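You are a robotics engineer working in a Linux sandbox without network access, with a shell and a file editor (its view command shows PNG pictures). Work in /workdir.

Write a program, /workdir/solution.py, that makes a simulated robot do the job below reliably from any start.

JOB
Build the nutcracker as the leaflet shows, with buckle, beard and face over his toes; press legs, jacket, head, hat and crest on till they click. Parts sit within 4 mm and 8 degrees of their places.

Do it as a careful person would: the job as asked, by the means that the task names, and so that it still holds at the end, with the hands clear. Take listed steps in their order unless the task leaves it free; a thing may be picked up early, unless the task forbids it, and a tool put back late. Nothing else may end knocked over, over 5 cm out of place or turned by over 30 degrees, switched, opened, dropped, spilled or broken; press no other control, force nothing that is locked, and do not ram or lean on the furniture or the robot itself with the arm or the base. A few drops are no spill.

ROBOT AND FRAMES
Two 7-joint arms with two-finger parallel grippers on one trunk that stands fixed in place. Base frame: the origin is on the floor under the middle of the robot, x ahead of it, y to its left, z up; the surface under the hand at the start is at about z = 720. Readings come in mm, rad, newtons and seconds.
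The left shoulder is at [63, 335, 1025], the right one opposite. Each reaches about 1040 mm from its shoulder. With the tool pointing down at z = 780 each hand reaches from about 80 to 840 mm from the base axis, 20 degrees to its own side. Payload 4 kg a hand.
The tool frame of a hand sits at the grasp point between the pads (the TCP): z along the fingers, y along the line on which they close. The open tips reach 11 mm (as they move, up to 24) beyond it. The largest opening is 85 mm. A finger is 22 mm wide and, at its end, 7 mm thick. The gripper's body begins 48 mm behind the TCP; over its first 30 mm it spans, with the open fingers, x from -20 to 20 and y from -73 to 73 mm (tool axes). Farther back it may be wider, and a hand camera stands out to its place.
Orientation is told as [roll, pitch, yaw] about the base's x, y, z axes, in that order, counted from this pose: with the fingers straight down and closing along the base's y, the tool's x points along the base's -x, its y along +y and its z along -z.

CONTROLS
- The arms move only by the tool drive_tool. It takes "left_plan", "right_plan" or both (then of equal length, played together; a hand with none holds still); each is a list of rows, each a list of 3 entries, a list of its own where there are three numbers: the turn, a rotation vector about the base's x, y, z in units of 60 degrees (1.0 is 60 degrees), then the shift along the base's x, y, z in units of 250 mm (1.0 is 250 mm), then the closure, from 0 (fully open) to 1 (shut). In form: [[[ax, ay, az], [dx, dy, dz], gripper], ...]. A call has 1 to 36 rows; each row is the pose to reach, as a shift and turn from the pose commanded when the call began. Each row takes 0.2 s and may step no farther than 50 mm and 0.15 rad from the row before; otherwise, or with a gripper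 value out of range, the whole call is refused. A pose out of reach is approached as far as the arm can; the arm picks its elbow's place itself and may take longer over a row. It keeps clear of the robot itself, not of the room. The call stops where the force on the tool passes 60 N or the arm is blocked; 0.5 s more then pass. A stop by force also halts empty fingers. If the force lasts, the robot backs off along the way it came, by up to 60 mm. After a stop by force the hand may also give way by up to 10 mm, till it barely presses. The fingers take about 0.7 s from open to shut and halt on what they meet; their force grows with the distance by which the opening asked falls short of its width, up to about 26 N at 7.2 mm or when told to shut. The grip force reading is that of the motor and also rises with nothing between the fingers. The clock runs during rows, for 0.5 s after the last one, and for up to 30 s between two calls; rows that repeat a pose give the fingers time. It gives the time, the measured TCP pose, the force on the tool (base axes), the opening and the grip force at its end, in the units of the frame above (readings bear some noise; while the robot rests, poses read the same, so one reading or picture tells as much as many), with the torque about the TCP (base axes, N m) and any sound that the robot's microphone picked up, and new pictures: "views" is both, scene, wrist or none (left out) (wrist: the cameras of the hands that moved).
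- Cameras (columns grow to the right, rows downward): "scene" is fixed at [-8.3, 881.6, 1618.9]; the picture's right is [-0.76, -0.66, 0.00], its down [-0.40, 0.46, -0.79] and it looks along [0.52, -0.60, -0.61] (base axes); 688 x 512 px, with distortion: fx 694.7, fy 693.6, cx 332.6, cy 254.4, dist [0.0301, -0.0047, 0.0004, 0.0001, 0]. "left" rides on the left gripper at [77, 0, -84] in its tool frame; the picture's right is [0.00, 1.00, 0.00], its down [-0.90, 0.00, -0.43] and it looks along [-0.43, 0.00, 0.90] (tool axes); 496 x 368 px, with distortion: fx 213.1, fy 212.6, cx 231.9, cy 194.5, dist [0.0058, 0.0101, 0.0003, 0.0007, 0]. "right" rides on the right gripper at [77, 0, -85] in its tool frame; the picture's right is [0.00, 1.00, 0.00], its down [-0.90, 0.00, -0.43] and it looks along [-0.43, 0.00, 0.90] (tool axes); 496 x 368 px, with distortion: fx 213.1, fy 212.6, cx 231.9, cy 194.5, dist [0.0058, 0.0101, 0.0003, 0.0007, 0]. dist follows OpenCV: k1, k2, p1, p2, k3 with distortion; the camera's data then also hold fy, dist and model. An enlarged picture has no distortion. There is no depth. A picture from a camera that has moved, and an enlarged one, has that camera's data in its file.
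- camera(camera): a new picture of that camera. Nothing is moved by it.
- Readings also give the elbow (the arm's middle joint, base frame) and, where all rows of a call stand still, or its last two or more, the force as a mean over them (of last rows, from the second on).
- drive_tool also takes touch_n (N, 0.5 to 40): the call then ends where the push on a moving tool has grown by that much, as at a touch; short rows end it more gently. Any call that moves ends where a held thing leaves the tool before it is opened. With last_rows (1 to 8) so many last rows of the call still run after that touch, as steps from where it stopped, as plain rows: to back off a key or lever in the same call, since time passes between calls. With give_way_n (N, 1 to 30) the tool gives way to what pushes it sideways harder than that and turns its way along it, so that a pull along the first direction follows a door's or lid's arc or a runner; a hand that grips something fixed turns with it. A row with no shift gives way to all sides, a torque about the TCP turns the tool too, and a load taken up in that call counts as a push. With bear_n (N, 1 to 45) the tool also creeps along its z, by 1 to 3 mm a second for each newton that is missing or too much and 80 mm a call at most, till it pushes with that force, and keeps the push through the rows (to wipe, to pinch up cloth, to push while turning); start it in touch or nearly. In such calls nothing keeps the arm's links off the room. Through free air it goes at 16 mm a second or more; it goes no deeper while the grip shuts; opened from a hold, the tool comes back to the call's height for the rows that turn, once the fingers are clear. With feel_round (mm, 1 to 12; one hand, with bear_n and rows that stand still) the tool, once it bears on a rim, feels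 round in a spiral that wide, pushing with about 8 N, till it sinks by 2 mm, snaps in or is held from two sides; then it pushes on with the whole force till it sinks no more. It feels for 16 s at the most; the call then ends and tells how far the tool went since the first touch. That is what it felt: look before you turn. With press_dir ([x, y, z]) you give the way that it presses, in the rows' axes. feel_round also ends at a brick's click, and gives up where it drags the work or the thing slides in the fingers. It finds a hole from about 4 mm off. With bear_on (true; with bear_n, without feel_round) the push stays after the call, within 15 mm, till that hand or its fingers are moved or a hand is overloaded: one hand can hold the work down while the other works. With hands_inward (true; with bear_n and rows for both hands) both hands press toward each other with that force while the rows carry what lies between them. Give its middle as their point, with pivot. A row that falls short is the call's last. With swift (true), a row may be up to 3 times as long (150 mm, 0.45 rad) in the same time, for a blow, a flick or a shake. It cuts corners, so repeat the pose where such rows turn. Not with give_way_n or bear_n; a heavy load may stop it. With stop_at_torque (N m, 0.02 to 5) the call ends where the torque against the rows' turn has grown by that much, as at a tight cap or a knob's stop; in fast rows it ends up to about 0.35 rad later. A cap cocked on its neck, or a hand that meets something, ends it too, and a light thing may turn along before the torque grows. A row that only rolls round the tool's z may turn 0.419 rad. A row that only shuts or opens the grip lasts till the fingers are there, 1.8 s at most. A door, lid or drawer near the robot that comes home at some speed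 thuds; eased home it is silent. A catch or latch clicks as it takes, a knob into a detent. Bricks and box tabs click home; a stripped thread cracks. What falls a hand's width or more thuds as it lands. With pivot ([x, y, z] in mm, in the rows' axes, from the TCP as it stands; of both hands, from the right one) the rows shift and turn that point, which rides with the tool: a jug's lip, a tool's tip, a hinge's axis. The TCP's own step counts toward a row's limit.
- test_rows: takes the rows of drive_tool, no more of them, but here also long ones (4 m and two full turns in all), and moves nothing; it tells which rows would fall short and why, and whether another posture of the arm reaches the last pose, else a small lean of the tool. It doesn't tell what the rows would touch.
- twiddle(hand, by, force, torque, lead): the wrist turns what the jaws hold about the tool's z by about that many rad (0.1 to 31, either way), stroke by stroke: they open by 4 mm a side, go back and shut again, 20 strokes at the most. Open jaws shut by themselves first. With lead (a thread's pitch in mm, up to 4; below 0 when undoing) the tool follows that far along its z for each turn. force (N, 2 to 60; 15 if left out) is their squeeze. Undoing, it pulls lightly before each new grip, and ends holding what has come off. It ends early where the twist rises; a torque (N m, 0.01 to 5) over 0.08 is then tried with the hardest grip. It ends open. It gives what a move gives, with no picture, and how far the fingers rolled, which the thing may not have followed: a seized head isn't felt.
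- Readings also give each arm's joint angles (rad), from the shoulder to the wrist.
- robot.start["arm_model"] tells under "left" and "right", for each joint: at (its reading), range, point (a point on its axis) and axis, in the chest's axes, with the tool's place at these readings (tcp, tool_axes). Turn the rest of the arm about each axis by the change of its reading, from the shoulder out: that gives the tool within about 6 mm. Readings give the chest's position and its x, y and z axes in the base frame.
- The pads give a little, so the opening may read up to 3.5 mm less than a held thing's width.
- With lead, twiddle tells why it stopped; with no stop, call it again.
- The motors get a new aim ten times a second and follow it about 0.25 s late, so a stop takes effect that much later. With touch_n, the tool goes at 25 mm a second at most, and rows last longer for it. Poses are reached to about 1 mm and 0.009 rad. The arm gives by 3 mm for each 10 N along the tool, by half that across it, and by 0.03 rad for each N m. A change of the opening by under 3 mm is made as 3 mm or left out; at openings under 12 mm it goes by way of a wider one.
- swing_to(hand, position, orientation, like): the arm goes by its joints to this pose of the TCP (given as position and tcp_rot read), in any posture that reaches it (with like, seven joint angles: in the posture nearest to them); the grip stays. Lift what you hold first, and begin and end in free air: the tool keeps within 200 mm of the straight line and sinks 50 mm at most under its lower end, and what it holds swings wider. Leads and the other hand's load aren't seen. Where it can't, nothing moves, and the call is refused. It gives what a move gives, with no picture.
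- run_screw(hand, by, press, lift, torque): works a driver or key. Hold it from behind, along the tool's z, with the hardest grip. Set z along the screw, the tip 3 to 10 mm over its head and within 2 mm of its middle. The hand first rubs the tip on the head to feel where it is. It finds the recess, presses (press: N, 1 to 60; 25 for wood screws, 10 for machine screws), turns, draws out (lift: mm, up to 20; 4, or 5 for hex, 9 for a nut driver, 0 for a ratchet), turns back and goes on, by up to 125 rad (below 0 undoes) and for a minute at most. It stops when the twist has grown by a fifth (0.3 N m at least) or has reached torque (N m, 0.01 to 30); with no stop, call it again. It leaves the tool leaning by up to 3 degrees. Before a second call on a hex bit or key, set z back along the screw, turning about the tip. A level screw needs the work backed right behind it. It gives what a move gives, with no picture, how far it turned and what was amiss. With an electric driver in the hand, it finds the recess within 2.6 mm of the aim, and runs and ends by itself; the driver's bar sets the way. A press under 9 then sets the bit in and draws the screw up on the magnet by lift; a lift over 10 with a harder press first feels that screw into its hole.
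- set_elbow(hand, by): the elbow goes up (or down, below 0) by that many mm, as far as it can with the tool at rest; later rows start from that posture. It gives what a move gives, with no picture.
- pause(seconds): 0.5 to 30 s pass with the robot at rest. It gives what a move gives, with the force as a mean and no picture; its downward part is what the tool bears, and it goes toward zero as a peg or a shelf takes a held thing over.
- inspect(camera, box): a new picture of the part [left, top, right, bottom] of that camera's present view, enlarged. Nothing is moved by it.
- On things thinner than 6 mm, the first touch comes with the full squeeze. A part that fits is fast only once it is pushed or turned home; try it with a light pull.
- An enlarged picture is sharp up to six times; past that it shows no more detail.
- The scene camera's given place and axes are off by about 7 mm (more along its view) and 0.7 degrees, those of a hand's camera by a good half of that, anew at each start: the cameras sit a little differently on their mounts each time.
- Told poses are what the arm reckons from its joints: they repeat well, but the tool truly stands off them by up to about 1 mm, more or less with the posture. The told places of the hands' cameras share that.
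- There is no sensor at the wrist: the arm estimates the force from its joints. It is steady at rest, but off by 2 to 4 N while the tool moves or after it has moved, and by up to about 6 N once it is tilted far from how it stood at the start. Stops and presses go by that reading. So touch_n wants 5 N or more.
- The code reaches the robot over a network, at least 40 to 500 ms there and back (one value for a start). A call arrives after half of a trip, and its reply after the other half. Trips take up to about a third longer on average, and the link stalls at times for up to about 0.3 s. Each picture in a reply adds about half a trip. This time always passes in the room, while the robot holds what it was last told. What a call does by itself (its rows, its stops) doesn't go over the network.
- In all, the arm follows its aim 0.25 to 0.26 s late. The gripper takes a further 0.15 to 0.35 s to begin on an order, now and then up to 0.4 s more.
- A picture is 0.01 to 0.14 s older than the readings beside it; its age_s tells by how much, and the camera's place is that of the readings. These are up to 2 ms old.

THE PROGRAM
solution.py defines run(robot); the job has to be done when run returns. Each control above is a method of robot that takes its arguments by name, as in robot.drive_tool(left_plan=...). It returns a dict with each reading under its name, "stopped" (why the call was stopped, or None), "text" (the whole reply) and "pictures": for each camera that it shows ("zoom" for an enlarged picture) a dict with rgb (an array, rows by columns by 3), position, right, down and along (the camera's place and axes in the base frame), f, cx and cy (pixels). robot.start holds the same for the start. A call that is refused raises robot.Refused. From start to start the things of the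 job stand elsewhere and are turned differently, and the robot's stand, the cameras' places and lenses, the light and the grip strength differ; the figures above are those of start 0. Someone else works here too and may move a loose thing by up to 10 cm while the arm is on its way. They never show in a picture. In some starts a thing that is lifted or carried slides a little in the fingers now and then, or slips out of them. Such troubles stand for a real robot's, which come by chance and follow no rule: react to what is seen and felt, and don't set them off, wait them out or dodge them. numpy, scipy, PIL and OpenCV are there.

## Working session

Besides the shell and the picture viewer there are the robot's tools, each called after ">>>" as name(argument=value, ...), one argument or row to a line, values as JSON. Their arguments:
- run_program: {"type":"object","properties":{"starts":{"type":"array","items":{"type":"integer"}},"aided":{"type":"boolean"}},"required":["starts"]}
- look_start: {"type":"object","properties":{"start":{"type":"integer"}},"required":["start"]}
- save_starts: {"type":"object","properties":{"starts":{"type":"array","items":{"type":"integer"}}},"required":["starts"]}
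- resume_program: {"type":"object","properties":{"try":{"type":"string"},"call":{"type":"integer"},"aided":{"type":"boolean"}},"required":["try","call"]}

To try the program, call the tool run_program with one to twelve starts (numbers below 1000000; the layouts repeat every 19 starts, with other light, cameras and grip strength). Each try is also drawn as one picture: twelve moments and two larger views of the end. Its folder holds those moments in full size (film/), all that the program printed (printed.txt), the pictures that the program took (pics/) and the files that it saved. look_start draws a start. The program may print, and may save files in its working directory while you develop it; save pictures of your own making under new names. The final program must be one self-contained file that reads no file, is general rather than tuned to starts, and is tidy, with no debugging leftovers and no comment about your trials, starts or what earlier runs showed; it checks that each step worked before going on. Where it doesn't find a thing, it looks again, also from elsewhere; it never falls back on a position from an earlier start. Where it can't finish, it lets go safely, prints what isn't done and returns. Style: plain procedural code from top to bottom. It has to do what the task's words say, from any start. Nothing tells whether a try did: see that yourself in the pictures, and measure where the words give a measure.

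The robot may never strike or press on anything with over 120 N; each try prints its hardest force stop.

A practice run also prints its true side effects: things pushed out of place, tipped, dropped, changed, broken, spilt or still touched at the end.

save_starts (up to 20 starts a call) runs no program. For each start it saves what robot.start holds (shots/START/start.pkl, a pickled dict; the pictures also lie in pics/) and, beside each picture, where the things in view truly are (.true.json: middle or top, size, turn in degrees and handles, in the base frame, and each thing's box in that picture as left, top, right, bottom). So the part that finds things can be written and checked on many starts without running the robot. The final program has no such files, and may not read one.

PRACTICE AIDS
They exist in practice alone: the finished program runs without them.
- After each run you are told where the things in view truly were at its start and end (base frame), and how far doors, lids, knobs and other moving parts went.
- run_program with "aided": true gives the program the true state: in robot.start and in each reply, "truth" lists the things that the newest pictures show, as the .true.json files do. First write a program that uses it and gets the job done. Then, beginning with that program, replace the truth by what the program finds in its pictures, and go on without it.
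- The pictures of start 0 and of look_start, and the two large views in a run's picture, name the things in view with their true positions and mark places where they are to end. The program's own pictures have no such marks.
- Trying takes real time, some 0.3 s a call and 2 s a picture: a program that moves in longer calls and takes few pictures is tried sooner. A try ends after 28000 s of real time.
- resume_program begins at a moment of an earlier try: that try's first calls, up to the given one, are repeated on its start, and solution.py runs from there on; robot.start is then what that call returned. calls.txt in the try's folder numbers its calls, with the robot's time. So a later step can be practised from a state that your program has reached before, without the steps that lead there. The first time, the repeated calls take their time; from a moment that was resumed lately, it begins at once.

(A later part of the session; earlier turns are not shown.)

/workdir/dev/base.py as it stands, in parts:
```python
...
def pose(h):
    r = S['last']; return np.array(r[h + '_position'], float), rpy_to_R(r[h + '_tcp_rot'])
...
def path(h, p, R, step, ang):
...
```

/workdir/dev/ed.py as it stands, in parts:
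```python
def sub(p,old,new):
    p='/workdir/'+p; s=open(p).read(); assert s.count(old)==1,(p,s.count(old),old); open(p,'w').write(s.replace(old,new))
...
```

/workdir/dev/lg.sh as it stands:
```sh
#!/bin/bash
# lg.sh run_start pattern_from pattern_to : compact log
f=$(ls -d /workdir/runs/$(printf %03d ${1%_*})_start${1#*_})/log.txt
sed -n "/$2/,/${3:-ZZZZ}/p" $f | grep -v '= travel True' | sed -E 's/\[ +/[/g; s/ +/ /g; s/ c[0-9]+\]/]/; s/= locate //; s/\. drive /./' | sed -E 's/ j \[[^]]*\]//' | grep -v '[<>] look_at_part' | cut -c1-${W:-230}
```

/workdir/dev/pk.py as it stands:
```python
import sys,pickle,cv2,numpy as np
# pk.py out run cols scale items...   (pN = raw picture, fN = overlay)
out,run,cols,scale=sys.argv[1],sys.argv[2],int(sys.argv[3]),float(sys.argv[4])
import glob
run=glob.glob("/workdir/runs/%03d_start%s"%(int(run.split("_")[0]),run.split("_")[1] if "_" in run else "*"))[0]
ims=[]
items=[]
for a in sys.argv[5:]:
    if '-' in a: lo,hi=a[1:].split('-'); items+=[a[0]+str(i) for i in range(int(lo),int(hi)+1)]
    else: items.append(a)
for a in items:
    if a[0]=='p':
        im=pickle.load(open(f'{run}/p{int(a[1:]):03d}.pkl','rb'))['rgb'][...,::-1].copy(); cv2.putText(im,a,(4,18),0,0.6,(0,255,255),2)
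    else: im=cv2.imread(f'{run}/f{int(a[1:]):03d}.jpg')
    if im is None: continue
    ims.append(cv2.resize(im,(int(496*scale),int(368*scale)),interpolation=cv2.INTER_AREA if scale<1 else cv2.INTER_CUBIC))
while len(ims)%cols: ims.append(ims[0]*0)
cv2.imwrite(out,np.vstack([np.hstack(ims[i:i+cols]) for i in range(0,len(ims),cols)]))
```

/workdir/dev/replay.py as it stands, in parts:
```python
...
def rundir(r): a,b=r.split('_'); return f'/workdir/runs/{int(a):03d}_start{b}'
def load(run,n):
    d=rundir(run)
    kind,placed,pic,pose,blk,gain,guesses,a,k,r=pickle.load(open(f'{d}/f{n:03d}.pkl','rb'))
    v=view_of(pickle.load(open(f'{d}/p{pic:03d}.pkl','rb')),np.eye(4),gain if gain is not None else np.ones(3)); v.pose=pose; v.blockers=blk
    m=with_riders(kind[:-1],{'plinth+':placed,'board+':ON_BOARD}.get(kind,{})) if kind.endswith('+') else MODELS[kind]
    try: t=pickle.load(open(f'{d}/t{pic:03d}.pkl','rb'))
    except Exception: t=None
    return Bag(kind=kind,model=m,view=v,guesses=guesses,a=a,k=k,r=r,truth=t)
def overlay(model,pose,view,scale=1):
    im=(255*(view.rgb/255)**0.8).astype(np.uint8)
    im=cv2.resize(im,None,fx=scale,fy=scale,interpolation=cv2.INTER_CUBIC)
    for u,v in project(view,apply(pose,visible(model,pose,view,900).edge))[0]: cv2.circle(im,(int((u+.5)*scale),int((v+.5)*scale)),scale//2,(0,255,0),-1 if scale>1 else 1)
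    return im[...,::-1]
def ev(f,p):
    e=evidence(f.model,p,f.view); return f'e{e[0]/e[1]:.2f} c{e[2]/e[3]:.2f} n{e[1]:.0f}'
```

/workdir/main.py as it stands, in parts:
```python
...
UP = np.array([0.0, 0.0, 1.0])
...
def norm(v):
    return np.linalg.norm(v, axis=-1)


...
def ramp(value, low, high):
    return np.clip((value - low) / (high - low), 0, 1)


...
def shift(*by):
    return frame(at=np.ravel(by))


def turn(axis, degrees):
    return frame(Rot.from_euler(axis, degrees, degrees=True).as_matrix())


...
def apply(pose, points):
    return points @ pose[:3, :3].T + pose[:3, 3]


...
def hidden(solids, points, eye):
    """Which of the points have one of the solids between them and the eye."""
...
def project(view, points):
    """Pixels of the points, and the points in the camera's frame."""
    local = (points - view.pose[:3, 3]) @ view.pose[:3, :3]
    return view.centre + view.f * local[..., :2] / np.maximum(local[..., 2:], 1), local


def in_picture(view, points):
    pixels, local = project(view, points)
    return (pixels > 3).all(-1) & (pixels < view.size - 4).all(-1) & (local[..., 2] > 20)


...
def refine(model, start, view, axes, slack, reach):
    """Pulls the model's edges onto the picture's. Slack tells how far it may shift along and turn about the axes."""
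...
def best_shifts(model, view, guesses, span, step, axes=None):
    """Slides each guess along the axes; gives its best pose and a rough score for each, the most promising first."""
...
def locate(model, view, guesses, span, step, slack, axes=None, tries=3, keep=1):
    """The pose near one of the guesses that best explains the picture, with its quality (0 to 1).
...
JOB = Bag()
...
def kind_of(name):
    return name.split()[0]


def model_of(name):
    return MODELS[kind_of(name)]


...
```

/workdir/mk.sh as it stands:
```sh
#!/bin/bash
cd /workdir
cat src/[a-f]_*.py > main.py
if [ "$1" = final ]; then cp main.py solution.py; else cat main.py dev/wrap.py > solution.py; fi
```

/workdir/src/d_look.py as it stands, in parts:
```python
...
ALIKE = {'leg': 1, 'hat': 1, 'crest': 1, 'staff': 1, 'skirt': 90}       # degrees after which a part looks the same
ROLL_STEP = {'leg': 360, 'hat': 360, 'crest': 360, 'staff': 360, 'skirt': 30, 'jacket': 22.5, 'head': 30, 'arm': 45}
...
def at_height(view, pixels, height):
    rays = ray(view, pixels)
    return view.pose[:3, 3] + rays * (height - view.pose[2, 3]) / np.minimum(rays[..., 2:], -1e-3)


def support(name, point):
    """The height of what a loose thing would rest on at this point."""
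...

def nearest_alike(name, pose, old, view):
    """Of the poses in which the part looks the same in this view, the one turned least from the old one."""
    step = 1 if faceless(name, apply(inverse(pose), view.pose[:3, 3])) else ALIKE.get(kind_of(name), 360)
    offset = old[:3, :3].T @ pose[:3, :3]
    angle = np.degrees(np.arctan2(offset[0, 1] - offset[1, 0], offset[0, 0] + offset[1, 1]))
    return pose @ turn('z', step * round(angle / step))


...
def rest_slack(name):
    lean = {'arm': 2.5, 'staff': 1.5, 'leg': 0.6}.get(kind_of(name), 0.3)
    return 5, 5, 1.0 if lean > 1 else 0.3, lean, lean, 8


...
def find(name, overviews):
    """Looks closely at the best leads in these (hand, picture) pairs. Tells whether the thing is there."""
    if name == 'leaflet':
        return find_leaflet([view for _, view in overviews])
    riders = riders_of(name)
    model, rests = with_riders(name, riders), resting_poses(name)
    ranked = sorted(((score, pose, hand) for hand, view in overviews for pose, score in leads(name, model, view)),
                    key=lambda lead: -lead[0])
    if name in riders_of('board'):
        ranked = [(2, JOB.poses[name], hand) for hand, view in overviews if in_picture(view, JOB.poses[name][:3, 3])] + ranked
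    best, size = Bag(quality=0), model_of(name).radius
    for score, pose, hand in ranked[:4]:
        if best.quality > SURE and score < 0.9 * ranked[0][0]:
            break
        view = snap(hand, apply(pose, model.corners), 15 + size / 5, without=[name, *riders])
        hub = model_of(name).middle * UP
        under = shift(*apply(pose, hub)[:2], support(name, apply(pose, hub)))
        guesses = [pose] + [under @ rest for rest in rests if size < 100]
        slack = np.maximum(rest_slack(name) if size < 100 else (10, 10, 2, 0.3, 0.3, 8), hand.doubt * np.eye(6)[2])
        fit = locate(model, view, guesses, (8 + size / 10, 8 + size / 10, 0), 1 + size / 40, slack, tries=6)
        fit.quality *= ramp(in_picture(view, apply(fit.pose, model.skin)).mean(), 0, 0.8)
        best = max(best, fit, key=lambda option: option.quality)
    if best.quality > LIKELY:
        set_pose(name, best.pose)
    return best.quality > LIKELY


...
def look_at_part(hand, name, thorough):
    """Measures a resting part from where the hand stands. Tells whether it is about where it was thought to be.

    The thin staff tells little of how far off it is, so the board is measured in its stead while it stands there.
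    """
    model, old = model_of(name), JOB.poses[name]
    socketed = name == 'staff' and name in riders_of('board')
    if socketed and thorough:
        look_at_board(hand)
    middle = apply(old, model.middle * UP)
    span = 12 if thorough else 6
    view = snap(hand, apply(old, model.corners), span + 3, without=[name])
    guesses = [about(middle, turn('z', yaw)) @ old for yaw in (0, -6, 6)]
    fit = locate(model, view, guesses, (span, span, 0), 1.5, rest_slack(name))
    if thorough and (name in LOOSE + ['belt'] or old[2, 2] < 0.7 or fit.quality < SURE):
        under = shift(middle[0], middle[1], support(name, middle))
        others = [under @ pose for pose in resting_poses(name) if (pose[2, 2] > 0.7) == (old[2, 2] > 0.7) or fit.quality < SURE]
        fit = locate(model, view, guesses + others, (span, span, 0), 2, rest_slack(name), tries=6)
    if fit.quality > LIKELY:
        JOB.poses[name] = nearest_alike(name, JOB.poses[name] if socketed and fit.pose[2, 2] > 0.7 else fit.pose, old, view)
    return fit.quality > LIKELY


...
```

```bash
cd /workdir && python3 dev/an.py 36; W=190 dev/lg.sh 36_205 'fit_part leg 2' | head -70
```

```text
036_start200 head:search unsteady+ blocked++ crest:noplan+
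036_start201 skirt:blocked belt:search STOP head:test+ hat:swing staff:feel blocked
036_start202 skirt:blocked jacket:search++ staff:swing
036_start203 staff:feel
036_start204 skirt:blocked head:STOP noroute noload unsteady slip search
036_start205 init:search+ leg2:STOP noroute slip search noplan search+++++ noplan
036_start206 belt:blocked unsteady crest:search staff:noplace
036_start207 skirt:blocked
036_start208 skirt:blocked arm1:unsteady crest:STOP noroute slip search unsteady staff:noplace
036_start209 skirt:blocked crest:STOP noload slip search staff:noplace amiss
036_start210 
036_start211 init:search hat:search
[130 t169] > fit_part leg 2
[130 t169] = plan leg 2 left w25.1 lean0 tilt 5 at [728. 276.2 806.8] goal 12 end [633.2 31.1 743.8][0. 0. 62.7]
[130 t169] > take leg 2
[132 t169] .l 6 [726.5 282.2 871.2] F [1.2 1.2 -0.1] gap 38.4 
[133 t172] f43 p53 leg q0.95 e0.95 c0.95 n3 [728.7 275.7 740.3][0.2 0.1 103.1] ERR [-0.2 0.8 -0.2] yaw 0 tilt 0/0
[134 t172] .l 17 {'touch_n': 10} [729.2 275.7 806.5] F [-0.2 -1.9 1.7] gap 38.4 
[135 t177] f44 p54 leg q0.93 e0.94 c0.91 n3 [728.9 276.1 740.2][0.2 0.2 97.7] ERR [0. 1.2 -0.3] yaw -0 tilt 0/0
[136 t177] .l 2 [729.3 276.9 807. ] F [0.2 -0.7 0. ] gap 38.4 
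[137 t178] .l 1 [729.2 276.8 807.1] F [0.1 -0.8 0.2] gap 24.1 
[138 t180] .l 6 [728.5 276.7 835.2] F [-0.6 0.2 -1. ] gap 24.1 
[139 t181] f45 p55 leg q0.91 e0.94 c0.87 n1 [728.6 276.2 768.2][0.4 0.1 103.8] ERR [-0.2 1.3 -0.3] yaw -0 tilt 0/0
[139 t181] = look_at_load True hold [5.3 -0.1 -66.8][0.3 -4.9 -0.1]
[139 t181] = plan leg 2 left w24.1 lean0 tilt 5 at [633.1 31.6 810.8] goal 12 end [633.2 31.1 743.8][0. 0. 62.7]
[139 t181] > put_on left leg 2
[141 t181] .l 8 [652. 70.3 848.3] F [0.1 0.5 0.6] gap 0.0 ['stopped in row 6 (left hand): the held thing left the tool; the commanded pose is now the measured one']
[141 t184] = travel False left
[141 t184] > lose left
The leg 2 slipped out of the left hand.
[142 t184] .l 1 [652.1 70.8 848.1] F [0.1 -0.2 0.5] gap 85.2 
[143 t186] . pause l 0 {'seconds': 2} [652.1 70.8 848.1] F [0.2 -0.2 0.5] gap 85.2 
[143 t189] > search_for leg 2
[145 t189] .l 9 [539.8 79.6 1025.4] F [0.3 -1.6 0.7] gap 85.2 
[146 t192] > find leg 2
[147 t192] f46 p57 leg 2+ q0.64 e0.49 c0.95 n38 [676.4 141.1 732.1]zyz[-102.5 88.4 0.4] 
[148 t192] f47 p58 leg 2+ q0.42 e0.30 c0.71 n38 [511.4 443.1 732.1]zyz[90.5 88.4 -2.1] 
[148 t192] < find True
[148 t192] = plan None
[148 t192] = plan leg 2 left w25.5 lean0 tilt 2 at [665.5 90.8 753. ] goal 14 end [633.2 31.1 743.8][0. 0. 92.7]
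[148 t192] > take leg 2
[150 t192] .l 9 [666. 92.6 818.2] F [-0.4 -1.1 -0.9] gap 34.8 
[151 t199] f48 p59 leg q0.59 e0.43 c0.95 n3 [680.8 145.6 731.9]zyz[-110.2 88.2 179.5] ERR [2.2 11.5 -13.9] yaw -0 tilt 88/66
[151 t199] f49 p59 leg q0.58 e0.42 c0.95 n40 [680.8 145.5 731.9]zyz[-110.4 88.2 178.5] ERR [2. 11.5 -13.9] yaw -0 tilt 88/66
[151 t199] > search_for leg 2
[153 t199] .l 9 [540. 79.6 1025.1] F [0.8 -1.5 0.9] gap 85.2 
[154 t202] > find leg 2
[155 t202] f50 p61 leg 2+ q0.63 e0.48 c0.95 n38 [676.3 140.9 732.1]zyz[-102.3 88.5 3.6] 
[155 t202] < find True
[155 t202] = plan leg 2 left w25.5 lean0 tilt 1 at [665.5 90.6 753. ] goal 14 end [633.2 31.1 743.8][0. 0. 92.7]
[155 t202] > take leg 2
[157 t202] .l 9 [665.8 92.2 817.4] F [0.1 -1.5 1. ] gap 34.1 
[158 t207] f51 p62 leg q0.58 e0.42 c0.95 n3 [680. 146.5 731.9]zyz[-109.5 88.2 177.3] ERR [1.8 12.3 -13.9] yaw 0 tilt 88/66
[158 t207] f52 p62 leg q0.58 e0.42 c0.96 n40 [679.3 146.8 731.9]zyz[-108.8 88.3 179. ] ERR [1.6 12.4 -13.9] yaw 0 tilt 88/66
[158 t207] > search_for leg 2
[160 t207] .l 9 [540.2 80.5 1025.1] F [-1. -1.5 1.7] gap 85.2 
[161 t211] > find leg 2
[162 t211] f53 p64 leg 2+ q0.63 e0.48 c0.94 n38 [676.9 140.4 731.9]zyz[-102.6 88.2 -4.9] 
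[163 t211] f54 p65 leg 2+ q0.79 e0.72 c0.90 n38 [522.6 280.9 732.7]zyz[178.1 89.3 14.1] 
[163 t211] < find True
[163 t211] = plan leg 2 left w25.1 lean0 tilt 13 at [460.2 282.9 752.4] goal 2 end [633.2 31.1 743.8][0. 0. -87.3]
[163 t211] > take leg 2
[165 t211] .l 7 [445.1 282.9 816.4] F [0.5 -0.1 -0.3] gap 34.1 
[166 t215] f55 p66 leg q0.45 e0.31 c0.77 n3 [532. 291.4 732.7]zyz[-177.6 89.3 -0.2] ERR [-172.5 192.7 -13.8] yaw 0 tilt 89/66
[166 t215] f56 p66 leg q0.51 e0.39 c0.77 n40 [476.6 245.2 732.3]zyz[89.1 88.7 15.1] ERR [-187.8 187.7 -13.8] yaw 0 tilt 89/66
[166 t215] > search_for leg 2
[168 t215] .l 6 [575.5 300.5 1024.8] F [0.1 -1.8 0.9] gap 85.2 
[169 t218] > find leg 2
[170 t218] f57 p68 leg 2+ q0.57 e0.42 c0.92 n38 [673.6 133.5 732.1]zyz[-100.9 88.4 -1.7] 
[171 t218] f58 p69 leg 2+ q0.26 e0.14 c0.69 n38 [542.5 439.7 732.2]zyz[-171.6 88.5 -2.1] 
[172 t218] f59 p70 leg 2+ q0.36 e0.25 c0.61 n38 [513.5 596.5 732. ]zyz[91.3 88.3 11.2] 
[173 t218] f60 p71 leg 2+ q0.30 e0.18 c0.67 n38 [470.8 3.6 732.2]zyz[-100. 88.7 -4.8] 
[173 t218] < find False
[175 t218] .l 5 [539.6 79.9 1024.2] F [-1. -1.3 1.1] gap 85.2 
[176 t223] > find leg 2
[177 t223] f61 p73 leg 2+ q0.63 e0.49 c0.95 n38 [676.6 140.8 732. ]zyz[-102.4 88.4 0.2] 
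[177 t223] < find True
[177 t223] = plan leg 2 left w25.5 lean0 tilt 2 at [665.7 90.6 753. ] goal 14 end [633.2 31.1 743.8][0. 0. 92.7]
[177 t223] > take leg 2
[179 t223] .l 9 [665.6 92.6 818.1] F [1.6 -0.7 0.8] gap 34.8 
[180 t228] f62 p74 leg q0.55 e0.38 c0.94 n3 [680.1 145.5 732. ]zyz[-108.8 88.3 -178.5] ERR [2.4 11.2 -13.8] yaw 0 tilt 88/66
[180 t228] f63 p74 leg q0.59 e0.43 c0.97 n40 [681.8 145.2 732.1]zyz[-111.9 88.5 2.5] ERR [2. 11.5 -13.8] yaw 0 tilt 89/66
```

View /workdir/runs/036_start205/film.png

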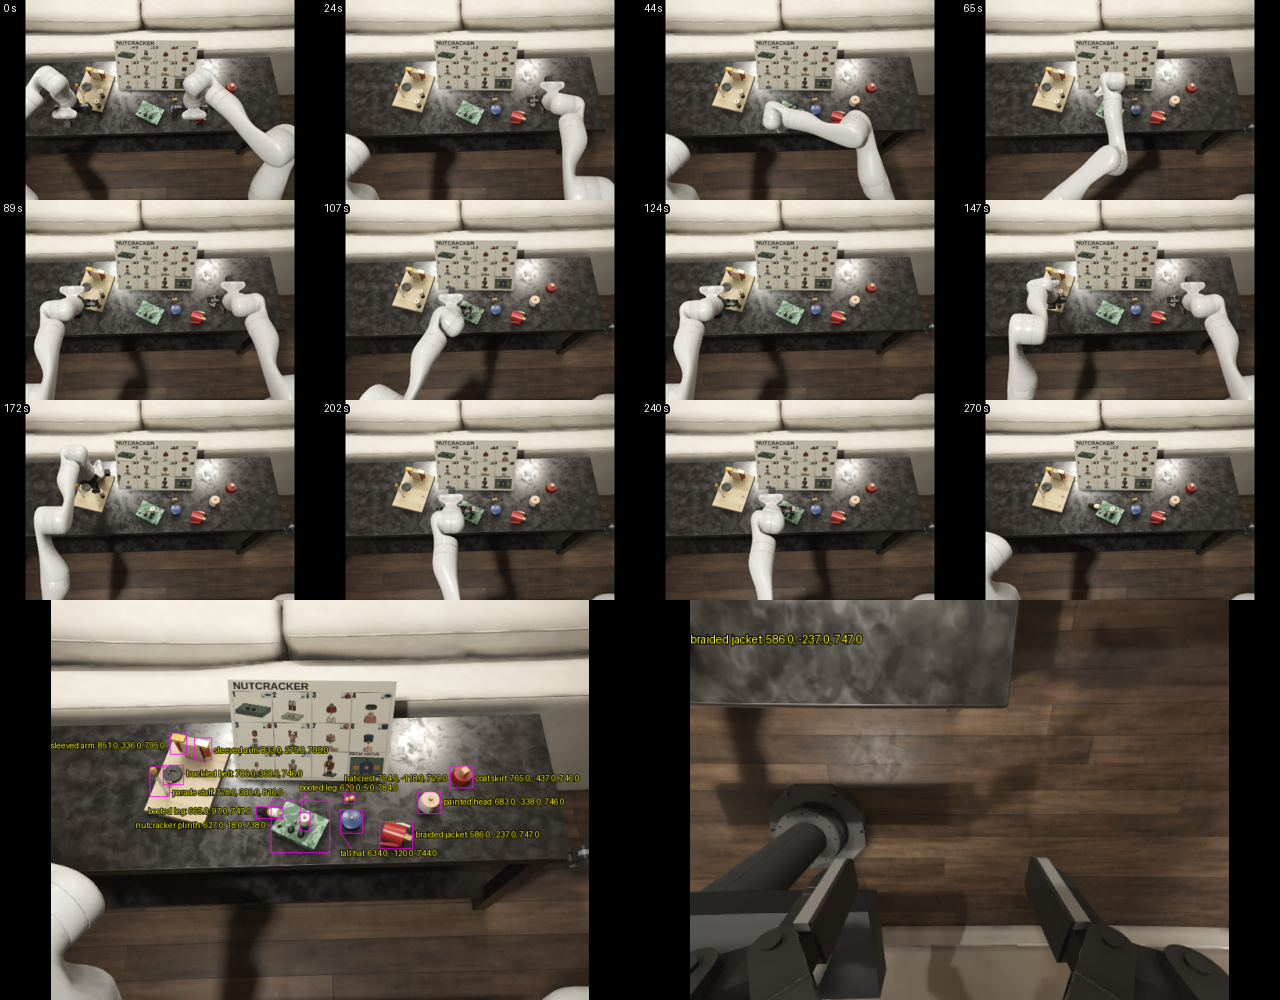

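```bash
cd /workdir && python3 dev/pk.py /tmp/a.png 36_205 3 0.6 p56 p57 p59 f48 p65 f54 && cat dev/wrap.py | head -100
```

```text
# ================= development only: logging =================
import pickle as _pk, time as _tm, os as _os, sys as _sys
np.set_printoptions(precision=1, suppress=True, linewidth=200)
_N = Bag(call=0, pic=0, fit=0, depth=0, t0=_tm.process_time())
def _d(T):
    if T[2, 2] > 0.7: r = Rot.from_matrix(T[:3, :3]).as_euler('xyz', degrees=True)
    else: r = Rot.from_matrix(T[:3, :3]).as_euler('ZYZ', degrees=True)
    return f"{T[:3, 3]}{'' if T[2, 2] > 0.7 else 'zyz'}{r}"
def _log(*a): print(f"[{_N.call} t{JOB.reply.get('time', 0):.0f} c{_tm.process_time() - _N.t0:.0f}]" + ' ' * _N.depth, *a, flush=True)
class _Rec:
    def __init__(self, robot): self.r = robot; self.start = robot.start; self.Refused = robot.Refused
    def __getattr__(self, k):
        def call(**kw):
            _N.call += 1
            try: r = getattr(self.r, k)(**kw)
            except self.Refused as e:
                _log('REFUSED', k, e); raise
            if k == 'inspect':
                _N.pic += 1
                _pk.dump(r['pictures']['zoom'], open(f'p{_N.pic:03d}.pkl', 'wb'))
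                _N.truth = r.get('truth')
                if _N.truth is not None: _pk.dump(r['truth'], open(f't{_N.pic:03d}.pkl', 'wb'))
            elif k == 'test_rows':
                if 'every row is in reach' not in r['text']: _log('test:', r['text'][:260].replace('\n', ' / '))
            else:
                h = kw.get('hand') or ('right' if 'right_plan' in kw else 'left')
                ex = [l for l in r['text'].split('\n') if l and not l.startswith(('left_', 'right_', 'chest', 'time', 'left joints', 'right joints', 'truth'))]
                o = {a: b for a, b in kw.items() if 'plan' not in a and a not in ('press_dir', 'swift')}
                _log('.', k[:5], h[0], len(kw.get(h + '_plan', [])), o or '', np.array(r[h + '_position']), 'F', np.array(r[h + '_force']), 'gap', r[h + '_finger_gap'], 'j', np.array(r[h + '_joint angles']), ex or '')
            return r
        return call
def _trace(name, show):
    f = globals()[name]
    def g(*a, **k):
        if show is None: _log('>', name, *[x.name if hasattr(x, 'side') else x for x in a if isinstance(x, (str, bool, int, float)) or hasattr(x, 'side')])
        _N.depth += 1
        try: r = f(*a, **k)
        finally: _N.depth -= 1
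        if show is not None: _log('=', name, show(r, *a, **k))
        elif r is not None: _log('<', name, r)
        return r
    globals()[name] = g
def _overlay(model, pose, view):
    im = (255 * (view.rgb / 255) ** 0.8).astype(np.uint8)
    for u, v in project(view, apply(pose, visible(model, pose, view, 900).edge))[0]: cv2.circle(im, (int(u + .5), int(v + .5)), 0, (0, 255, 0), 1)
    return im
_WORD = dict(leaflet='leaflet', board='board', plinth='plinth', leg='leg', skirt='skirt', belt='belt', jacket='jacket', arm='arm', head='head', hat='tall hat', crest='crest', staff='staff')
def _err(kind, pose):
    kind = kind.rstrip('+')
    if not getattr(_N, 'truth', None) or kind not in _WORD: return ''
    c = apply(pose, MODELS[kind].middle)
    ts = [t for t in _N.truth if t['name'].endswith(_WORD[kind])]
    if not ts: return 'ERR unseen'
    t = min(ts, key=lambda t: norm(c - t['centre']))
    yaw = (np.degrees(np.arctan2(pose[1, 0], pose[0, 0])) - t['yaw'] + 180) % 360 - 180
    step = ALIKE.get(kind, 360); yaw = (yaw + step / 2) % step - step / 2
    return f"ERR {c - t['centre']} yaw {yaw:.0f} tilt {np.degrees(np.arccos(pose[2, 2].clip(-1, 1))):.0f}/{t['tilt']}"
def _show_locate(r, model, view, guesses, *a, **k):
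    _N.fit += 1; e = evidence(model, r.pose, view)
    kind = getattr(model, 'tag', None) or next((n for n, m in MODELS.items() if m is model), 'figure')
    im = _overlay(model, r.pose, view); cv2.putText(im, f'{_N.fit} p{_N.pic} {kind} {r.quality:.2f}', (4, 18), 0, 0.6, (255, 255, 0), 2)
    cv2.imwrite(f'f{_N.fit:03d}.jpg', im[..., ::-1])
    _pk.dump((kind, dict(JOB.placed), _N.pic, view.pose, view.blockers, view.gain if hasattr(view, 'gain') else None, guesses, a, k, r), open(f'f{_N.fit:03d}.pkl', 'wb'))
    return f'f{_N.fit} p{_N.pic} {kind} q{r.quality:.2f} e{e[0] / e[1]:.2f} c{e[2] / e[3]:.2f} n{len(guesses)} {_d(r.pose)} {_err(kind, r.pose)}'
_with_riders = with_riders
def with_riders(name, riders):
    m = _with_riders(name, riders); m.tag = name + '+'; return m
_view_of = view_of
def view_of(picture, eye_error, gain):
    v = _view_of(picture, eye_error, gain); v.gain = gain; return v
_trace('locate', _show_locate)
_trace('solve_eye', lambda r, hand, shots, marks: f"{len(shots)} res {r:.2f} eye {hand.eye_error[:3, 3]} {np.degrees(rotvec(hand.eye_error[:3, :3])).round(2).tolist()} plinth {_d(JOB.poses['plinth'])}")
_trace('plan', lambda r, name, goals, holder=None: r and f"{name} {r.hand.name} w{r.width:.1f} lean{r.lean} tilt {np.degrees(np.arccos(-(r.start@r.grip)[2, 2].clip(-1, 1))):.0f} at {(r.start@r.grip)[:3, 3]} goal {r.goal} end {_d(r.end)}")
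_trace('look_at_load', lambda r, hand, lean=0: f"{r} hold {_d(DOWN @ hand.hold)}")
_trace('look_at_tip', lambda r, hand, e: f'p{_N.pic} {r} exp {e} d {r - e}')
_trace('measure_figure', lambda r, *a: r is not None and _d(r))
_trace('look_at_place', lambda r, *a: r and f'{_d(r.pose)} high {r.high:.1f} right {r.right}')
_trace('travel', lambda r, hand, goal, *a, **k: f"{r} {hand.name}")
for _n in 'fit_part take set_down put_on lose search_for find calibrate park make_sure look_at_part push_down put_aside holds_steady'.split(): _trace(_n, None)
_fit_part = fit_part
def fit_part(name):
    if name in JOB.placed: return
    _pk.dump((_N.call, {k: v for k, v in vars(JOB).items() if k not in ('robot', 'reply', 'grips', 'shunned')}, {h: {k: v for k, v in vars(x).items() if k != 'lens'} for h, x in HANDS.items()}), open(f"state_{name.replace(' ', '')}.pkl", 'wb'))
    return _fit_part(name)
_run = _main = run
def run(robot):
    _stdout = _sys.stdout
    _sys.stdout = open('log.txt', 'w')
    try:
        if _os.path.exists('/workdir/dev/hook.py'):
            exec(open('/workdir/dev/hook.py').read(), globals())
        _run(_Rec(robot))
    finally:
        _sys.stdout.close(); _sys.stdout = _stdout
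        print(''.join(l for l in open('log.txt') if not l.startswith('['))[-600:])
```

View /tmp/a.png

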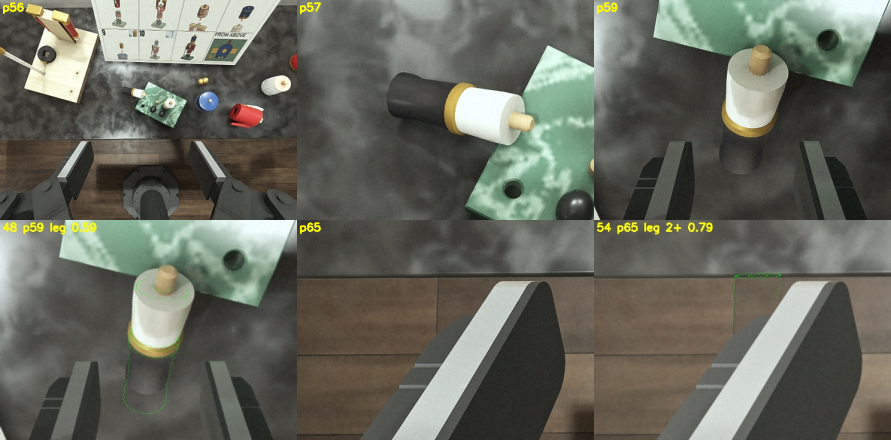

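```bash
cd /workdir && W=170 dev/lg.sh 36_205 'fit_part leg 2' | tail -22; cat dev/t_fall.py | head -40; cat dev/base.py | head -40; cat dev/ed.py
```

```text
[203 t252] .r 10 [539.6 -80.3 1025.2] F [0.1 -1.8 -3.3] gap 85.2 
[204 t255] > find leg 2
[205 t255] f72 p85 leg 2+ q0.61 e0.45 c0.96 n38 [681.7 145.2 732.1]zyz[-106.5 88.4 -0.5] 
[206 t255] f73 p86 leg 2+ q0.45 e0.33 c0.72 n38 [714. 67.3 731.9]zyz[160.4 88.2 -3. ] 
[207 t255] f74 p87 leg 2+ q0.39 e0.29 c0.59 n38 [705.3 259.9 752.6]zyz[163.6 87.8 20.1] 
[208 t255] f75 p88 leg 2+ q0.33 e0.21 c0.62 n38 [531.8 -427.6 732. ]zyz[-89.1 88.3 12.6] 
[208 t255] < find False
[208 t255] > park right
[210 t255] .r 10 [430.1 -600.7 999.5] F [0.1 -1.5 -0.8] gap 85.2 
[212 t261] .l 7 [574.4 299.6 1024.6] F [-1.9 1.3 0.2] gap 85.2 
[213 t263] > find leg 2
[214 t263] f76 p90 leg 2+ q0.65 e0.52 c0.91 n38 [675.6 135. 732.2]zyz[-102.7 88.6 -3. ] 
[215 t263] f77 p91 leg 2+ q0.36 e0.22 c0.78 n38 [431.8 340. 732.2]zyz[1.3 88.6 -3.8] 
[216 t263] f78 p92 leg 2+ q0.27 e0.15 c0.70 n38 [541.4 439.2 732.1]zyz[-168.2 88.5 -2. ] 
[217 t263] f79 p93 leg 2+ q0.37 e0.26 c0.62 n38 [513.9 598.7 732.1]zyz[90.3 88.4 7.9] 
[217 t263] < find True
[217 t263] = plan None
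Stopped: no grip takes the leg 2 to its place. Not done: leg 2, skirt, belt, jacket, arm 1, arm 2, head, hat, crest, staff.
[217 t263] > park left
[219 t263] .l 7 [430.2 601.1 1000.1] F [0.3 -0.7 -0.2] gap 85.2 
[219 t268] > park right
[221 t268] .r 3 [430.5 -600.1 999.8] F [0.7 -1.4 -1.5] gap 85.2 
"""Flow for parts that have fallen near where they were lifted."""
import sys; sys.path.insert(0,'/workdir/dev')
from t_flow import *
import t_flow
rng=np.random.default_rng(int(sys.argv[1])); G={}
for k in range(int(sys.argv[2])):
  for name in sys.argv[3:]:
    name=name.replace('_',' '); s=rng.integers(19); world(s); JOB.grips=G; JOB.robot=Fake(); LOG.clear(); t0=time.time()
    for h in HANDS.values(): JOB.robot.put(h.name,shift(575,300*h.side,1025)@turn('y',-28)@turn('z',180)@DOWN)
    JOB.reply=JOB.robot.r
    for n in STEPS:
        if n==name: break
        JOB.placed[n]=STEPS[n][0][n.endswith('2')]; JOB.poses[n]=JOB.poses['plinth']@JOB.placed[n]
    JOB.fallen.add(name); R=[r for r in resting_poses(name) if r[2,2]<0.7 and (kind_of(name)!='arm' or abs(r[2,1])>0.9)]; cloud=obstacles(name); m=model_of(name)
    while True:
        p=JOB.poses[name][:3,3]+np.r_[rng.normal(-15,45),rng.normal(0,45),0]; p[2]=support(name,p); T=shift(p)@R[rng.integers(len(R))]
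        pts=apply(T,m.skin[::5])
        if cloud.tree.query(pts[pts[:,2]>p[2]+6])[0].min()>5 and all(support(name,q)==p[2] for q in pts[::9]): break
    JOB.poses[name]=T
    try: M.fit_part(name); r='ok'
    except GiveUp as e: r='GIVEUP '+str(e)[:8]
    print(s,name,p,'pitch %.0f'%-np.degrees(np.arcsin(T[2,2])),r,' '.join(LOG)[:120],f'{time.time()-t0:.0f}s',flush=True)
import numpy as np, cv2, pickle
from scipy.spatial.transform import Rotation as Rot
R0 = np.diag([-1.0, 1.0, -1.0])
S = {}
SHOULDER = {'left': np.array([61, 333, 1025.]), 'right': np.array([61, -333, 1025.])}
def unit(v): return v / np.linalg.norm(v)
def rpy_to_R(rpy): return Rot.from_euler('xyz', rpy).as_matrix() @ R0
def R_to_rpy(R): return Rot.from_matrix(R @ R0.T).as_euler('xyz')
def rz(a): return Rot.from_euler('z', a, degrees=True).as_matrix()
def ry(a): return Rot.from_euler('y', a, degrees=True).as_matrix()
def rx(a): return Rot.from_euler('x', a, degrees=True).as_matrix()
def wrap(a): return (a + np.pi) % (2 * np.pi) - np.pi
def init(robot):
    S['robot'] = robot; S['last'] = robot.start
    S['grip'] = {h: 0.0 if robot.start[h + '_finger_gap'] > 84 else 1.0 for h in SHOULDER}
def pose(h):
    r = S['last']; return np.array(r[h + '_position'], float), rpy_to_R(r[h + '_tcp_rot'])
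def posture(h, p, R):
    w = p - 309.5 * R[:, 2]; d = w - SHOULDER[h]; L = np.linalg.norm(d); d = d / L
    a = min((420.8 ** 2 - 314.4 ** 2 + L * L) / (2 * L), 420)
    e = SHOULDER[h] + a * d + np.sqrt(420.8 ** 2 - a * a) * unit(np.array([0, 0, 1.]) - d[2] * d)
    f = unit(w - e); ax = np.cross(f, R[:, 2])
    return L, np.arccos(f @ R[:, 2]), wrap(np.arctan2(-np.cross(ax, R[:, 1]) @ R[:, 2], ax @ R[:, 1]) + np.pi)
def path(h, p, R, step, ang):
    p0, Ra = pose(h); p = np.array(p, float)
    c = np.cross(Ra[:, 2], R[:, 2]); s = np.linalg.norm(c)
    sw = c / s * np.arctan2(s, Ra[:, 2] @ R[:, 2]) if s > 1e-9 else c
    tw = Rot.from_matrix((Rot.from_rotvec(sw).as_matrix() @ Ra).T @ R).as_rotvec()[2]
    u = S['last'][h + '_joint angles'][6] * (1 if h == 'right' else -1)
    best = None
    for t in (tw, tw - 2 * np.pi, tw + 2 * np.pi):
        n = int(max(1, np.ceil(np.linalg.norm(p - p0) / step), np.ceil(np.hypot(np.linalg.norm(sw), t) / ang)))
        P = [(p0 + (p - p0) * k / n, Rot.from_rotvec(sw * k / n).as_matrix() @ Ra @ Rot.from_rotvec([0, 0, t * k / n]).as_matrix()) for k in range(n + 1)]
        us = np.unwrap([u] + [posture(h, *q)[2] for q in P])
        cost = max(abs(us[-1]) - 3.3, 0) * 100 + abs(t)
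        if best is None or cost < best[0]: best = cost, P
    return best[1]
def move(h, p, R=None, grip=None, step=40, ang=0.13, hold=0, **kw):
    if R is None: R = pose(h)[1]
    if grip is not None: S['grip'][h] = grip
def sub(p,old,new):
    p='/workdir/'+p; s=open(p).read(); assert s.count(old)==1,(p,s.count(old),old); open(p,'w').write(s.replace(old,new))
def cut(p,a,b,new):
    p='/workdir/'+p; s=open(p).read(); i=s.index(a); j=s.index(b,i) if b else len(s); open(p,'w').write(s[:i]+new+s[j:])
```

```bash
cd /workdir && cat > /tmp/e.py <<'EOF'
import sys; sys.path.insert(0,'/workdir/dev')
from ed import *
sub('src/d_look.py','''def nearest_alike(name, pose, old, view):''','''def leaning_poses(name):
    """The thing about the origin, tipped every way, with its lowest point on the plane z = 0."""
    kind, model = kind_of(name), model_of(name)
    step = {'staff': 6, 'leg': 10}.get(kind, 15)
    poses = [turn('z', yaw) @ turn('y', pitch) @ turn('z', roll) @ shift(-model.middle * UP)
             for pitch in range(step, 150, step) for yaw in np.arange(0, 360, step / np.sin(np.radians(pitch)))
             for roll in np.arange(0, ALIKE.get(kind, 360), ROLL_STEP.get(kind, 30))]
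    return [shift(-apply(pose, model.corners)[:, 2].min() * UP) @ pose for pose in poses]


def or_leaning(name, view, fit):
    """This fit or, where a fallen part matches the picture clearly better so, one in which it leans on something."""
    if name not in JOB.fallen or not 0.4 < fit.quality < 0.85:
        return fit
    model = model_of(name)
    pixel = project(view, apply(fit.pose, model.middle * UP))[0]
    floor = min(support(name, corner) for corner in apply(fit.pose, model.corners[::7]))
    hubs = [(pose, apply(pose, model.middle * UP)) for pose in leaning_poses(name)]
    guesses = [shift(at_height(view, pixel, floor + hub[2]) - hub) @ pose for pose, hub in hubs]
    other = locate(model, view, guesses, (12, 12, 0), 2, (8, 8, 5, 8, 8, 8), np.eye(3), tries=7, keep=0)
    return other if other.quality > fit.quality + 0.08 else fit


def in_sight(view, model, pose):
    """How far a fit can be trusted for the share of the thing that is in the picture and not covered, from 0 to 1."""
    points = apply(pose, model.skin[::5])
    shown = in_picture(view, points)
    return ramp(shown.mean(), 0, 0.8) * ramp(np.mean(shown & ~hidden(view.blockers, points, view.pose[:3, 3])), 0.1, 0.6)


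def nearest_alike(name, pose, old, view):''')
sub('src/d_look.py','''        fit.quality *= ramp(in_picture(view, apply(fit.pose, model.skin)).mean(), 0, 0.8)
''','''        fit = or_leaning(name, view, fit)
        fit.quality *= in_sight(view, model, fit.pose)
''')
sub('src/d_look.py','''        fit = locate(model, view, guesses + others, (span, span, 0), 2, rest_slack(name), tries=6)
''','''        fit = or_leaning(name, view, locate(model, view, guesses + others, (span, span, 0), 2, rest_slack(name), tries=6))
''')
EOF
python3 /tmp/e.py && ./mk.sh && cat dev/replay.py | head -50; cat dev/hk.sh; cat dev/resume_hook.py
```

```text
import pickle,sys,glob,numpy as np
sys.path.insert(0,'/workdir')
import main as M
from main import *
np.set_printoptions(precision=1,suppress=True,linewidth=200)
def rundir(r): a,b=r.split('_'); return f'/workdir/runs/{int(a):03d}_start{b}'
def load(run,n):
    d=rundir(run)
    kind,placed,pic,pose,blk,gain,guesses,a,k,r=pickle.load(open(f'{d}/f{n:03d}.pkl','rb'))
    v=view_of(pickle.load(open(f'{d}/p{pic:03d}.pkl','rb')),np.eye(4),gain if gain is not None else np.ones(3)); v.pose=pose; v.blockers=blk
    m=with_riders(kind[:-1],{'plinth+':placed,'board+':ON_BOARD}.get(kind,{})) if kind.endswith('+') else MODELS[kind]
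    try: t=pickle.load(open(f'{d}/t{pic:03d}.pkl','rb'))
    except Exception: t=None
    return Bag(kind=kind,model=m,view=v,guesses=guesses,a=a,k=k,r=r,truth=t)
def overlay(model,pose,view,scale=1):
    im=(255*(view.rgb/255)**0.8).astype(np.uint8)
    im=cv2.resize(im,None,fx=scale,fy=scale,interpolation=cv2.INTER_CUBIC)
    for u,v in project(view,apply(pose,visible(model,pose,view,900).edge))[0]: cv2.circle(im,(int((u+.5)*scale),int((v+.5)*scale)),scale//2,(0,255,0),-1 if scale>1 else 1)
    return im[...,::-1]
def ev(f,p):
    e=evidence(f.model,p,f.view); return f'e{e[0]/e[1]:.2f} c{e[2]/e[3]:.2f} n{e[1]:.0f}'
#!/bin/sh
# usage: dev/hk.sh 020_start15 staff [extra.py]
cd /workdir
(echo "STATE='/workdir/runs/$1/state_$2.pkl'"; cat dev/resume_hook.py; [ -n "$3" ] && cat $3) > dev/hook.py
python3 -c "import pickle,sys;sys.path.insert(0,'.');import main;print('call',pickle.load(open('runs/$1/state_$2.pkl','rb'))[0])"
def _run(robot):
    call, job, hands = _pk.load(open(STATE,'rb'))
    _N.call = call; JOB.reply = {}
    r = robot.pause(seconds=0.5)
    r = dict(r, pictures={n: robot.r.camera(camera=n)['pictures'][n] for n in ('left','right')})
    robot.start = r
    _begin = globals()['begin']
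    def begin(robot):
        _begin(robot); vars(JOB).update(job)
        for h in hands: vars(HANDS[h]).update(hands[h])
    globals()['begin'] = begin
    globals()['get_bearings'] = lambda: None
    _main(robot)
```

```bash
cd /workdir && cat > dev/t_lean.py <<'EOF'
"""replay a saved fit with the leaning fallback: t_lean.py run part n n n"""
import sys,time; sys.path.insert(0,'/workdir/dev')
from replay import *
run,name=sys.argv[1],sys.argv[2].replace('_',' ')
call,job,hands=pickle.load(open(f"{rundir(run)}/state_{name.replace(' ','')}.pkl",'rb')); vars(JOB).update(job); JOB.fallen={name}
ims=[]
for n in map(int,sys.argv[3:]):
    f=load(run,n); t=time.time(); r=or_leaning(name,f.view,f.r); m=model_of(name)
    c=apply(r.pose,m.middle); ts=[t_ for t_ in f.truth if kind_of(name) in t_['name']]; tt=min(ts,key=lambda t_:norm(c-t_['centre'])) if ts else None
    print(n,f'{f.r.quality:.2f} -> {r.quality:.2f} sight {in_sight(f.view,m,r.pose):.2f}', 'err',tt and c-tt['centre'],'tilt %.0f'%np.degrees(np.arccos(r.pose[2,2])),tt and tt['tilt'],f'{time.time()-t:.1f}s')
    ims.append(overlay(m,r.pose,f.view))
cv2.imwrite('/tmp/a.png',cv2.resize(np.hstack(ims[:4]),None,fx=0.6,fy=0.6))
EOF
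python3 dev/t_lean.py 36_205 leg_2 46 49 54 57 47 56 72 73 74 76
```

```text
46 0.64 -> 0.95 sight 1.00 err [-1.9  0.3  0. ] tilt 65 66 1.1s
49 0.58 -> 0.95 sight 1.00 err [-0.8  0.5 -0.7] tilt 66 66 1.1s
54 0.79 -> 0.79 sight 0.40 err [-181.9  185.2  -13.8] tilt 89 66 1.0s
57 0.57 -> 0.90 sight 1.00 err [-2.   0.7  1. ] tilt 64 66 1.1s
47 0.42 -> 0.42 sight 1.00 err [-153.9  385.6  -13.8] tilt 88 66 0.9s
56 0.51 -> 0.51 sight 1.00 err [-187.8  187.7  -13.8] tilt 89 66 0.9s
72 0.61 -> 0.94 sight 1.00 err [ 0.4 -0.4  1.3] tilt 66 66 1.1s
73 0.45 -> 0.45 sight 1.00 err [ 11.8 -16.5 -13.9] tilt 88 66 1.0s
74 0.39 -> 0.39 sight 1.00 err [  2.4 174.    7.2] tilt 88 66 0.0s
76 0.65 -> 0.65 sight 1.00 err [  1.9  -0.5 -13.9] tilt 89 66 1.0s
```

```bash
cd /workdir && python3 dev/t_lean.py 36_205 leg_2 76 46 72
```

```text
76 0.65 -> 0.65 sight 1.00 err [  1.9  -0.5 -13.9] tilt 89 66 1.0s
46 0.64 -> 0.95 sight 1.00 err [-1.9  0.3  0. ] tilt 65 66 0.9s
72 0.61 -> 0.94 sight 1.00 err [ 0.4 -0.4  1.3] tilt 66 66 1.0s
```

View /tmp/a.png

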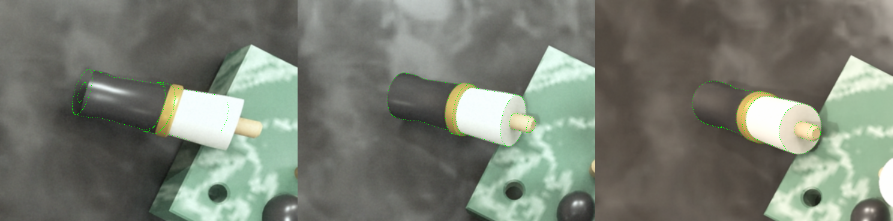

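```bash
cd /workdir && cat > /tmp/t.py <<'EOF'
import sys,time; sys.path.insert(0,'/workdir/dev')
from replay import *
run,name='36_205','leg 2'
call,job,hands=pickle.load(open(f"{rundir(run)}/state_{name.replace(' ','')}.pkl",'rb')); vars(JOB).update(job); JOB.fallen={name}
f=load(run,76); view=f.view; fit=f.r; model=model_of(name)
pixel = project(view, apply(fit.pose, model.middle * UP))[0]
floor = min(support(name, corner) for corner in apply(fit.pose, model.corners[::7])); print(floor)
hubs = [(pose, apply(pose, model.middle * UP)) for pose in leaning_poses(name)]
guesses = [shift(at_height(view, pixel, floor + hub[2]) - hub) @ pose for pose, hub in hubs]
for span in (12,20):
  for pose,s in best_shifts(model,view,guesses,(span,span,0),2,np.eye(3))[:8]:
    p=refine(model,pose,view,np.eye(3),np.array([8,8,5,8,8,8.]),3)
    print(span,apply(pose,model.middle),Rot.from_matrix(pose[:3,:3]).as_euler('ZYZ',degrees=True),round(s,2),'->',apply(p,model.middle),Rot.from_matrix(p[:3,:3]).as_euler('ZYZ',degrees=True),ev(f,p))
print(apply(fit.pose,model.middle), at_height(view,pixel,747), view.pose[:3,3])
EOF
python3 /tmp/t.py
```

```text
720.0934773205001
12 [660.2  99.3 750.1] [-106.   60.    0.] 1.56 -> [660.9  99.  750.3] [-106.6   59.3    0.8] e0.54 c0.91 n302
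12 [664.2  97.3 750.1] [-117.5   60.     0. ] 1.51 -> [663.6  97.7 747.9] [-111.2   64.5   -2.6] e0.74 c0.95 n280
12 [659.5  99.6 754.5] [-112.   50.    0.] 1.48 -> [662.7  98.5 749.6] [-110.5   62.1    1.7] e0.88 c0.94 n279
12 [663.1  96.5 744.7] [-104.6   70.     0. ] 1.54 -> [663.2  97.7 747.4] [-109.9   64.7   -0.3] e0.87 c0.95 n291
12 [666.   93.3 738.6] [-106.1   80.     0. ] 1.47 -> [663.3  97.6 747. ] [-109.5   65.8   -1.3] e0.85 c0.95 n296
12 [665.1  94.5 744.7] [-115.2   70.     0. ] 1.46 -> [664.   97.3 747.4] [-111.7   65.    -3.3] e0.71 c0.95 n288
12 [661.   97.4 757.9] [-126.6   40.     0. ] 1.39 -> [661.4  95.9 752.8] [-119.6   43.2   -1.1] e0.51 c0.90 n315
12 [663.5  97.6 754.5] [-125.   50.    0.] 1.39 -> [663.6  97.9 751.6] [-115.8   58.4   -2. ] e0.57 c0.93 n305
20 [660.2  99.3 750.1] [-106.   60.    0.] 1.56 -> [660.9  99.  750.3] [-106.6   59.3    0.8] e0.54 c0.91 n302
20 [664.2  97.3 750.1] [-117.5   60.     0. ] 1.51 -> [663.6  97.7 747.9] [-111.2   64.5   -2.6] e0.74 c0.95 n280
20 [659.5  99.6 754.5] [-112.   50.    0.] 1.48 -> [662.7  98.5 749.6] [-110.5   62.1    1.7] e0.88 c0.94 n279
20 [663.1  96.5 744.7] [-104.6   70.     0. ] 1.54 -> [663.2  97.7 747.4] [-109.9   64.7   -0.3] e0.87 c0.95 n291
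20 [666.   93.3 738.6] [-106.1   80.     0. ] 1.47 -> [663.3  97.6 747. ] [-109.5   65.8   -1.3] e0.85 c0.95 n296
20 [665.1  94.5 744.7] [-115.2   70.     0. ] 1.46 -> [664.   97.3 747.4] [-111.7   65.    -3.3] e0.71 c0.95 n288
20 [661.   97.4 757.9] [-126.6   40.     0. ] 1.39 -> [661.4  95.9 752.8] [-119.6   43.2   -1.1] e0.51 c0.90 n315
20 [663.5  97.6 754.5] [-125.   50.    0.] 1.39 -> [663.6  97.9 751.6] [-115.8   58.4   -2. ] e0.57 c0.93 n305
[666.9  96.5 733.1] [664.7 103.7 747. ] [ 605.1  301.8 1128.6]
```

```bash
cd /workdir && cat > /tmp/e.py <<'EOF'
import sys; sys.path.insert(0,'/workdir/dev')
from ed import *
sub('src/d_look.py','''    other = locate(model, view, guesses, (12, 12, 0), 2, (8, 8, 5, 8, 8, 8), np.eye(3), tries=7, keep=0)
''','''    guesses = [pose for pose, _ in best_shifts(model, view, guesses, (12, 12, 0), 2)[:100]]
    other = locate(model, view, guesses, (0, 0, 0), 2, (8, 8, 5, 8, 8, 8), np.eye(3), tries=7, keep=10)
''')
EOF
python3 /tmp/e.py && ./mk.sh && python3 dev/t_lean.py 36_205 leg_2 46 49 54 57 47 56 72 73 74 76; grep -h -B3 "slipped out" runs/03[456]_*/log.txt | grep "held thing left" | cut -c1-110
```

```text
46 0.64 -> 0.95 sight 1.00 err [-1.9  0.3  0. ] tilt 65 66 1.6s
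49 0.58 -> 0.95 sight 1.00 err [-0.8  0.5 -0.7] tilt 66 66 1.6s
54 0.79 -> 0.79 sight 0.40 err [-181.9  185.2  -13.8] tilt 89 66 1.1s
57 0.57 -> 0.90 sight 1.00 err [-2.   0.7  1. ] tilt 64 66 1.4s
47 0.42 -> 0.42 sight 1.00 err [-153.9  385.6  -13.8] tilt 88 66 1.2s
56 0.51 -> 0.51 sight 1.00 err [-187.8  187.7  -13.8] tilt 89 66 1.1s
72 0.61 -> 0.94 sight 1.00 err [ 0.4 -0.4  1.3] tilt 66 66 1.5s
73 0.45 -> 0.45 sight 1.00 err [ 11.8 -16.5 -13.9] tilt 88 66 1.5s
74 0.39 -> 0.39 sight 1.00 err [  2.4 174.    7.2] tilt 88 66 0.0s
76 0.65 -> 0.90 sight 1.00 err [-1.8  0.7  0.4] tilt 65 66 1.3s
[644 t1209 c193]   . drive r 2 {'bear_n': 9, 'feel_round': 4} [691.   77.7 832.3] F [ 4.2  3.2 -1.2] gap 0.0 j
[294 t445 c99]    . drive r 16  [ 700.3 -186.8  948. ] F [0.8 1.9 1. ] gap 0.0 j [ 0.5  0.9  0.5  0.9 -0.2  1.
[174 t262 c74]    . drive l 26  [600.7 -97.9 836.8] F [-0.6  1.2 -0.3] gap 0.0 j [ 0.7  1.1 -0.1  0.7  0.1  1.
[231 t373 c95]    . drive l 23  [665.3 262.9 950.8] F [0.1 1.6 1.2] gap 0.0 j [ 0.2  0.8 -0.   1.   0.1  1.4  
[281 t501 c147]    . drive r 22  [ 648.8 -170.1  826.4] F [ 1.7  1.5 -1.4] gap 0.0 j [-0.1  1.1  0.1  1.2 -1. 
[141 t181 c55]    . drive l 8  [652.   70.3 848.3] F [0.1 0.5 0.6] gap 0.0 j [ 0.3  1.  -0.2  0.9  0.1  1.2  1
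[322 t519 c104]    . drive r 23  [645.2   2.4 948.5] F [ 0.2  1.1 -2.6] gap 0.0 j [-0.1  1.  -0.7  1.2 -0.3  0
[382 t565 c116]   . drive r 6  [ 586.  -215.6  777.6] F [-1.5 -0.2 -0.2] gap 0.0 j [ 0.   0.9 -0.3  1.5  0.3  
```

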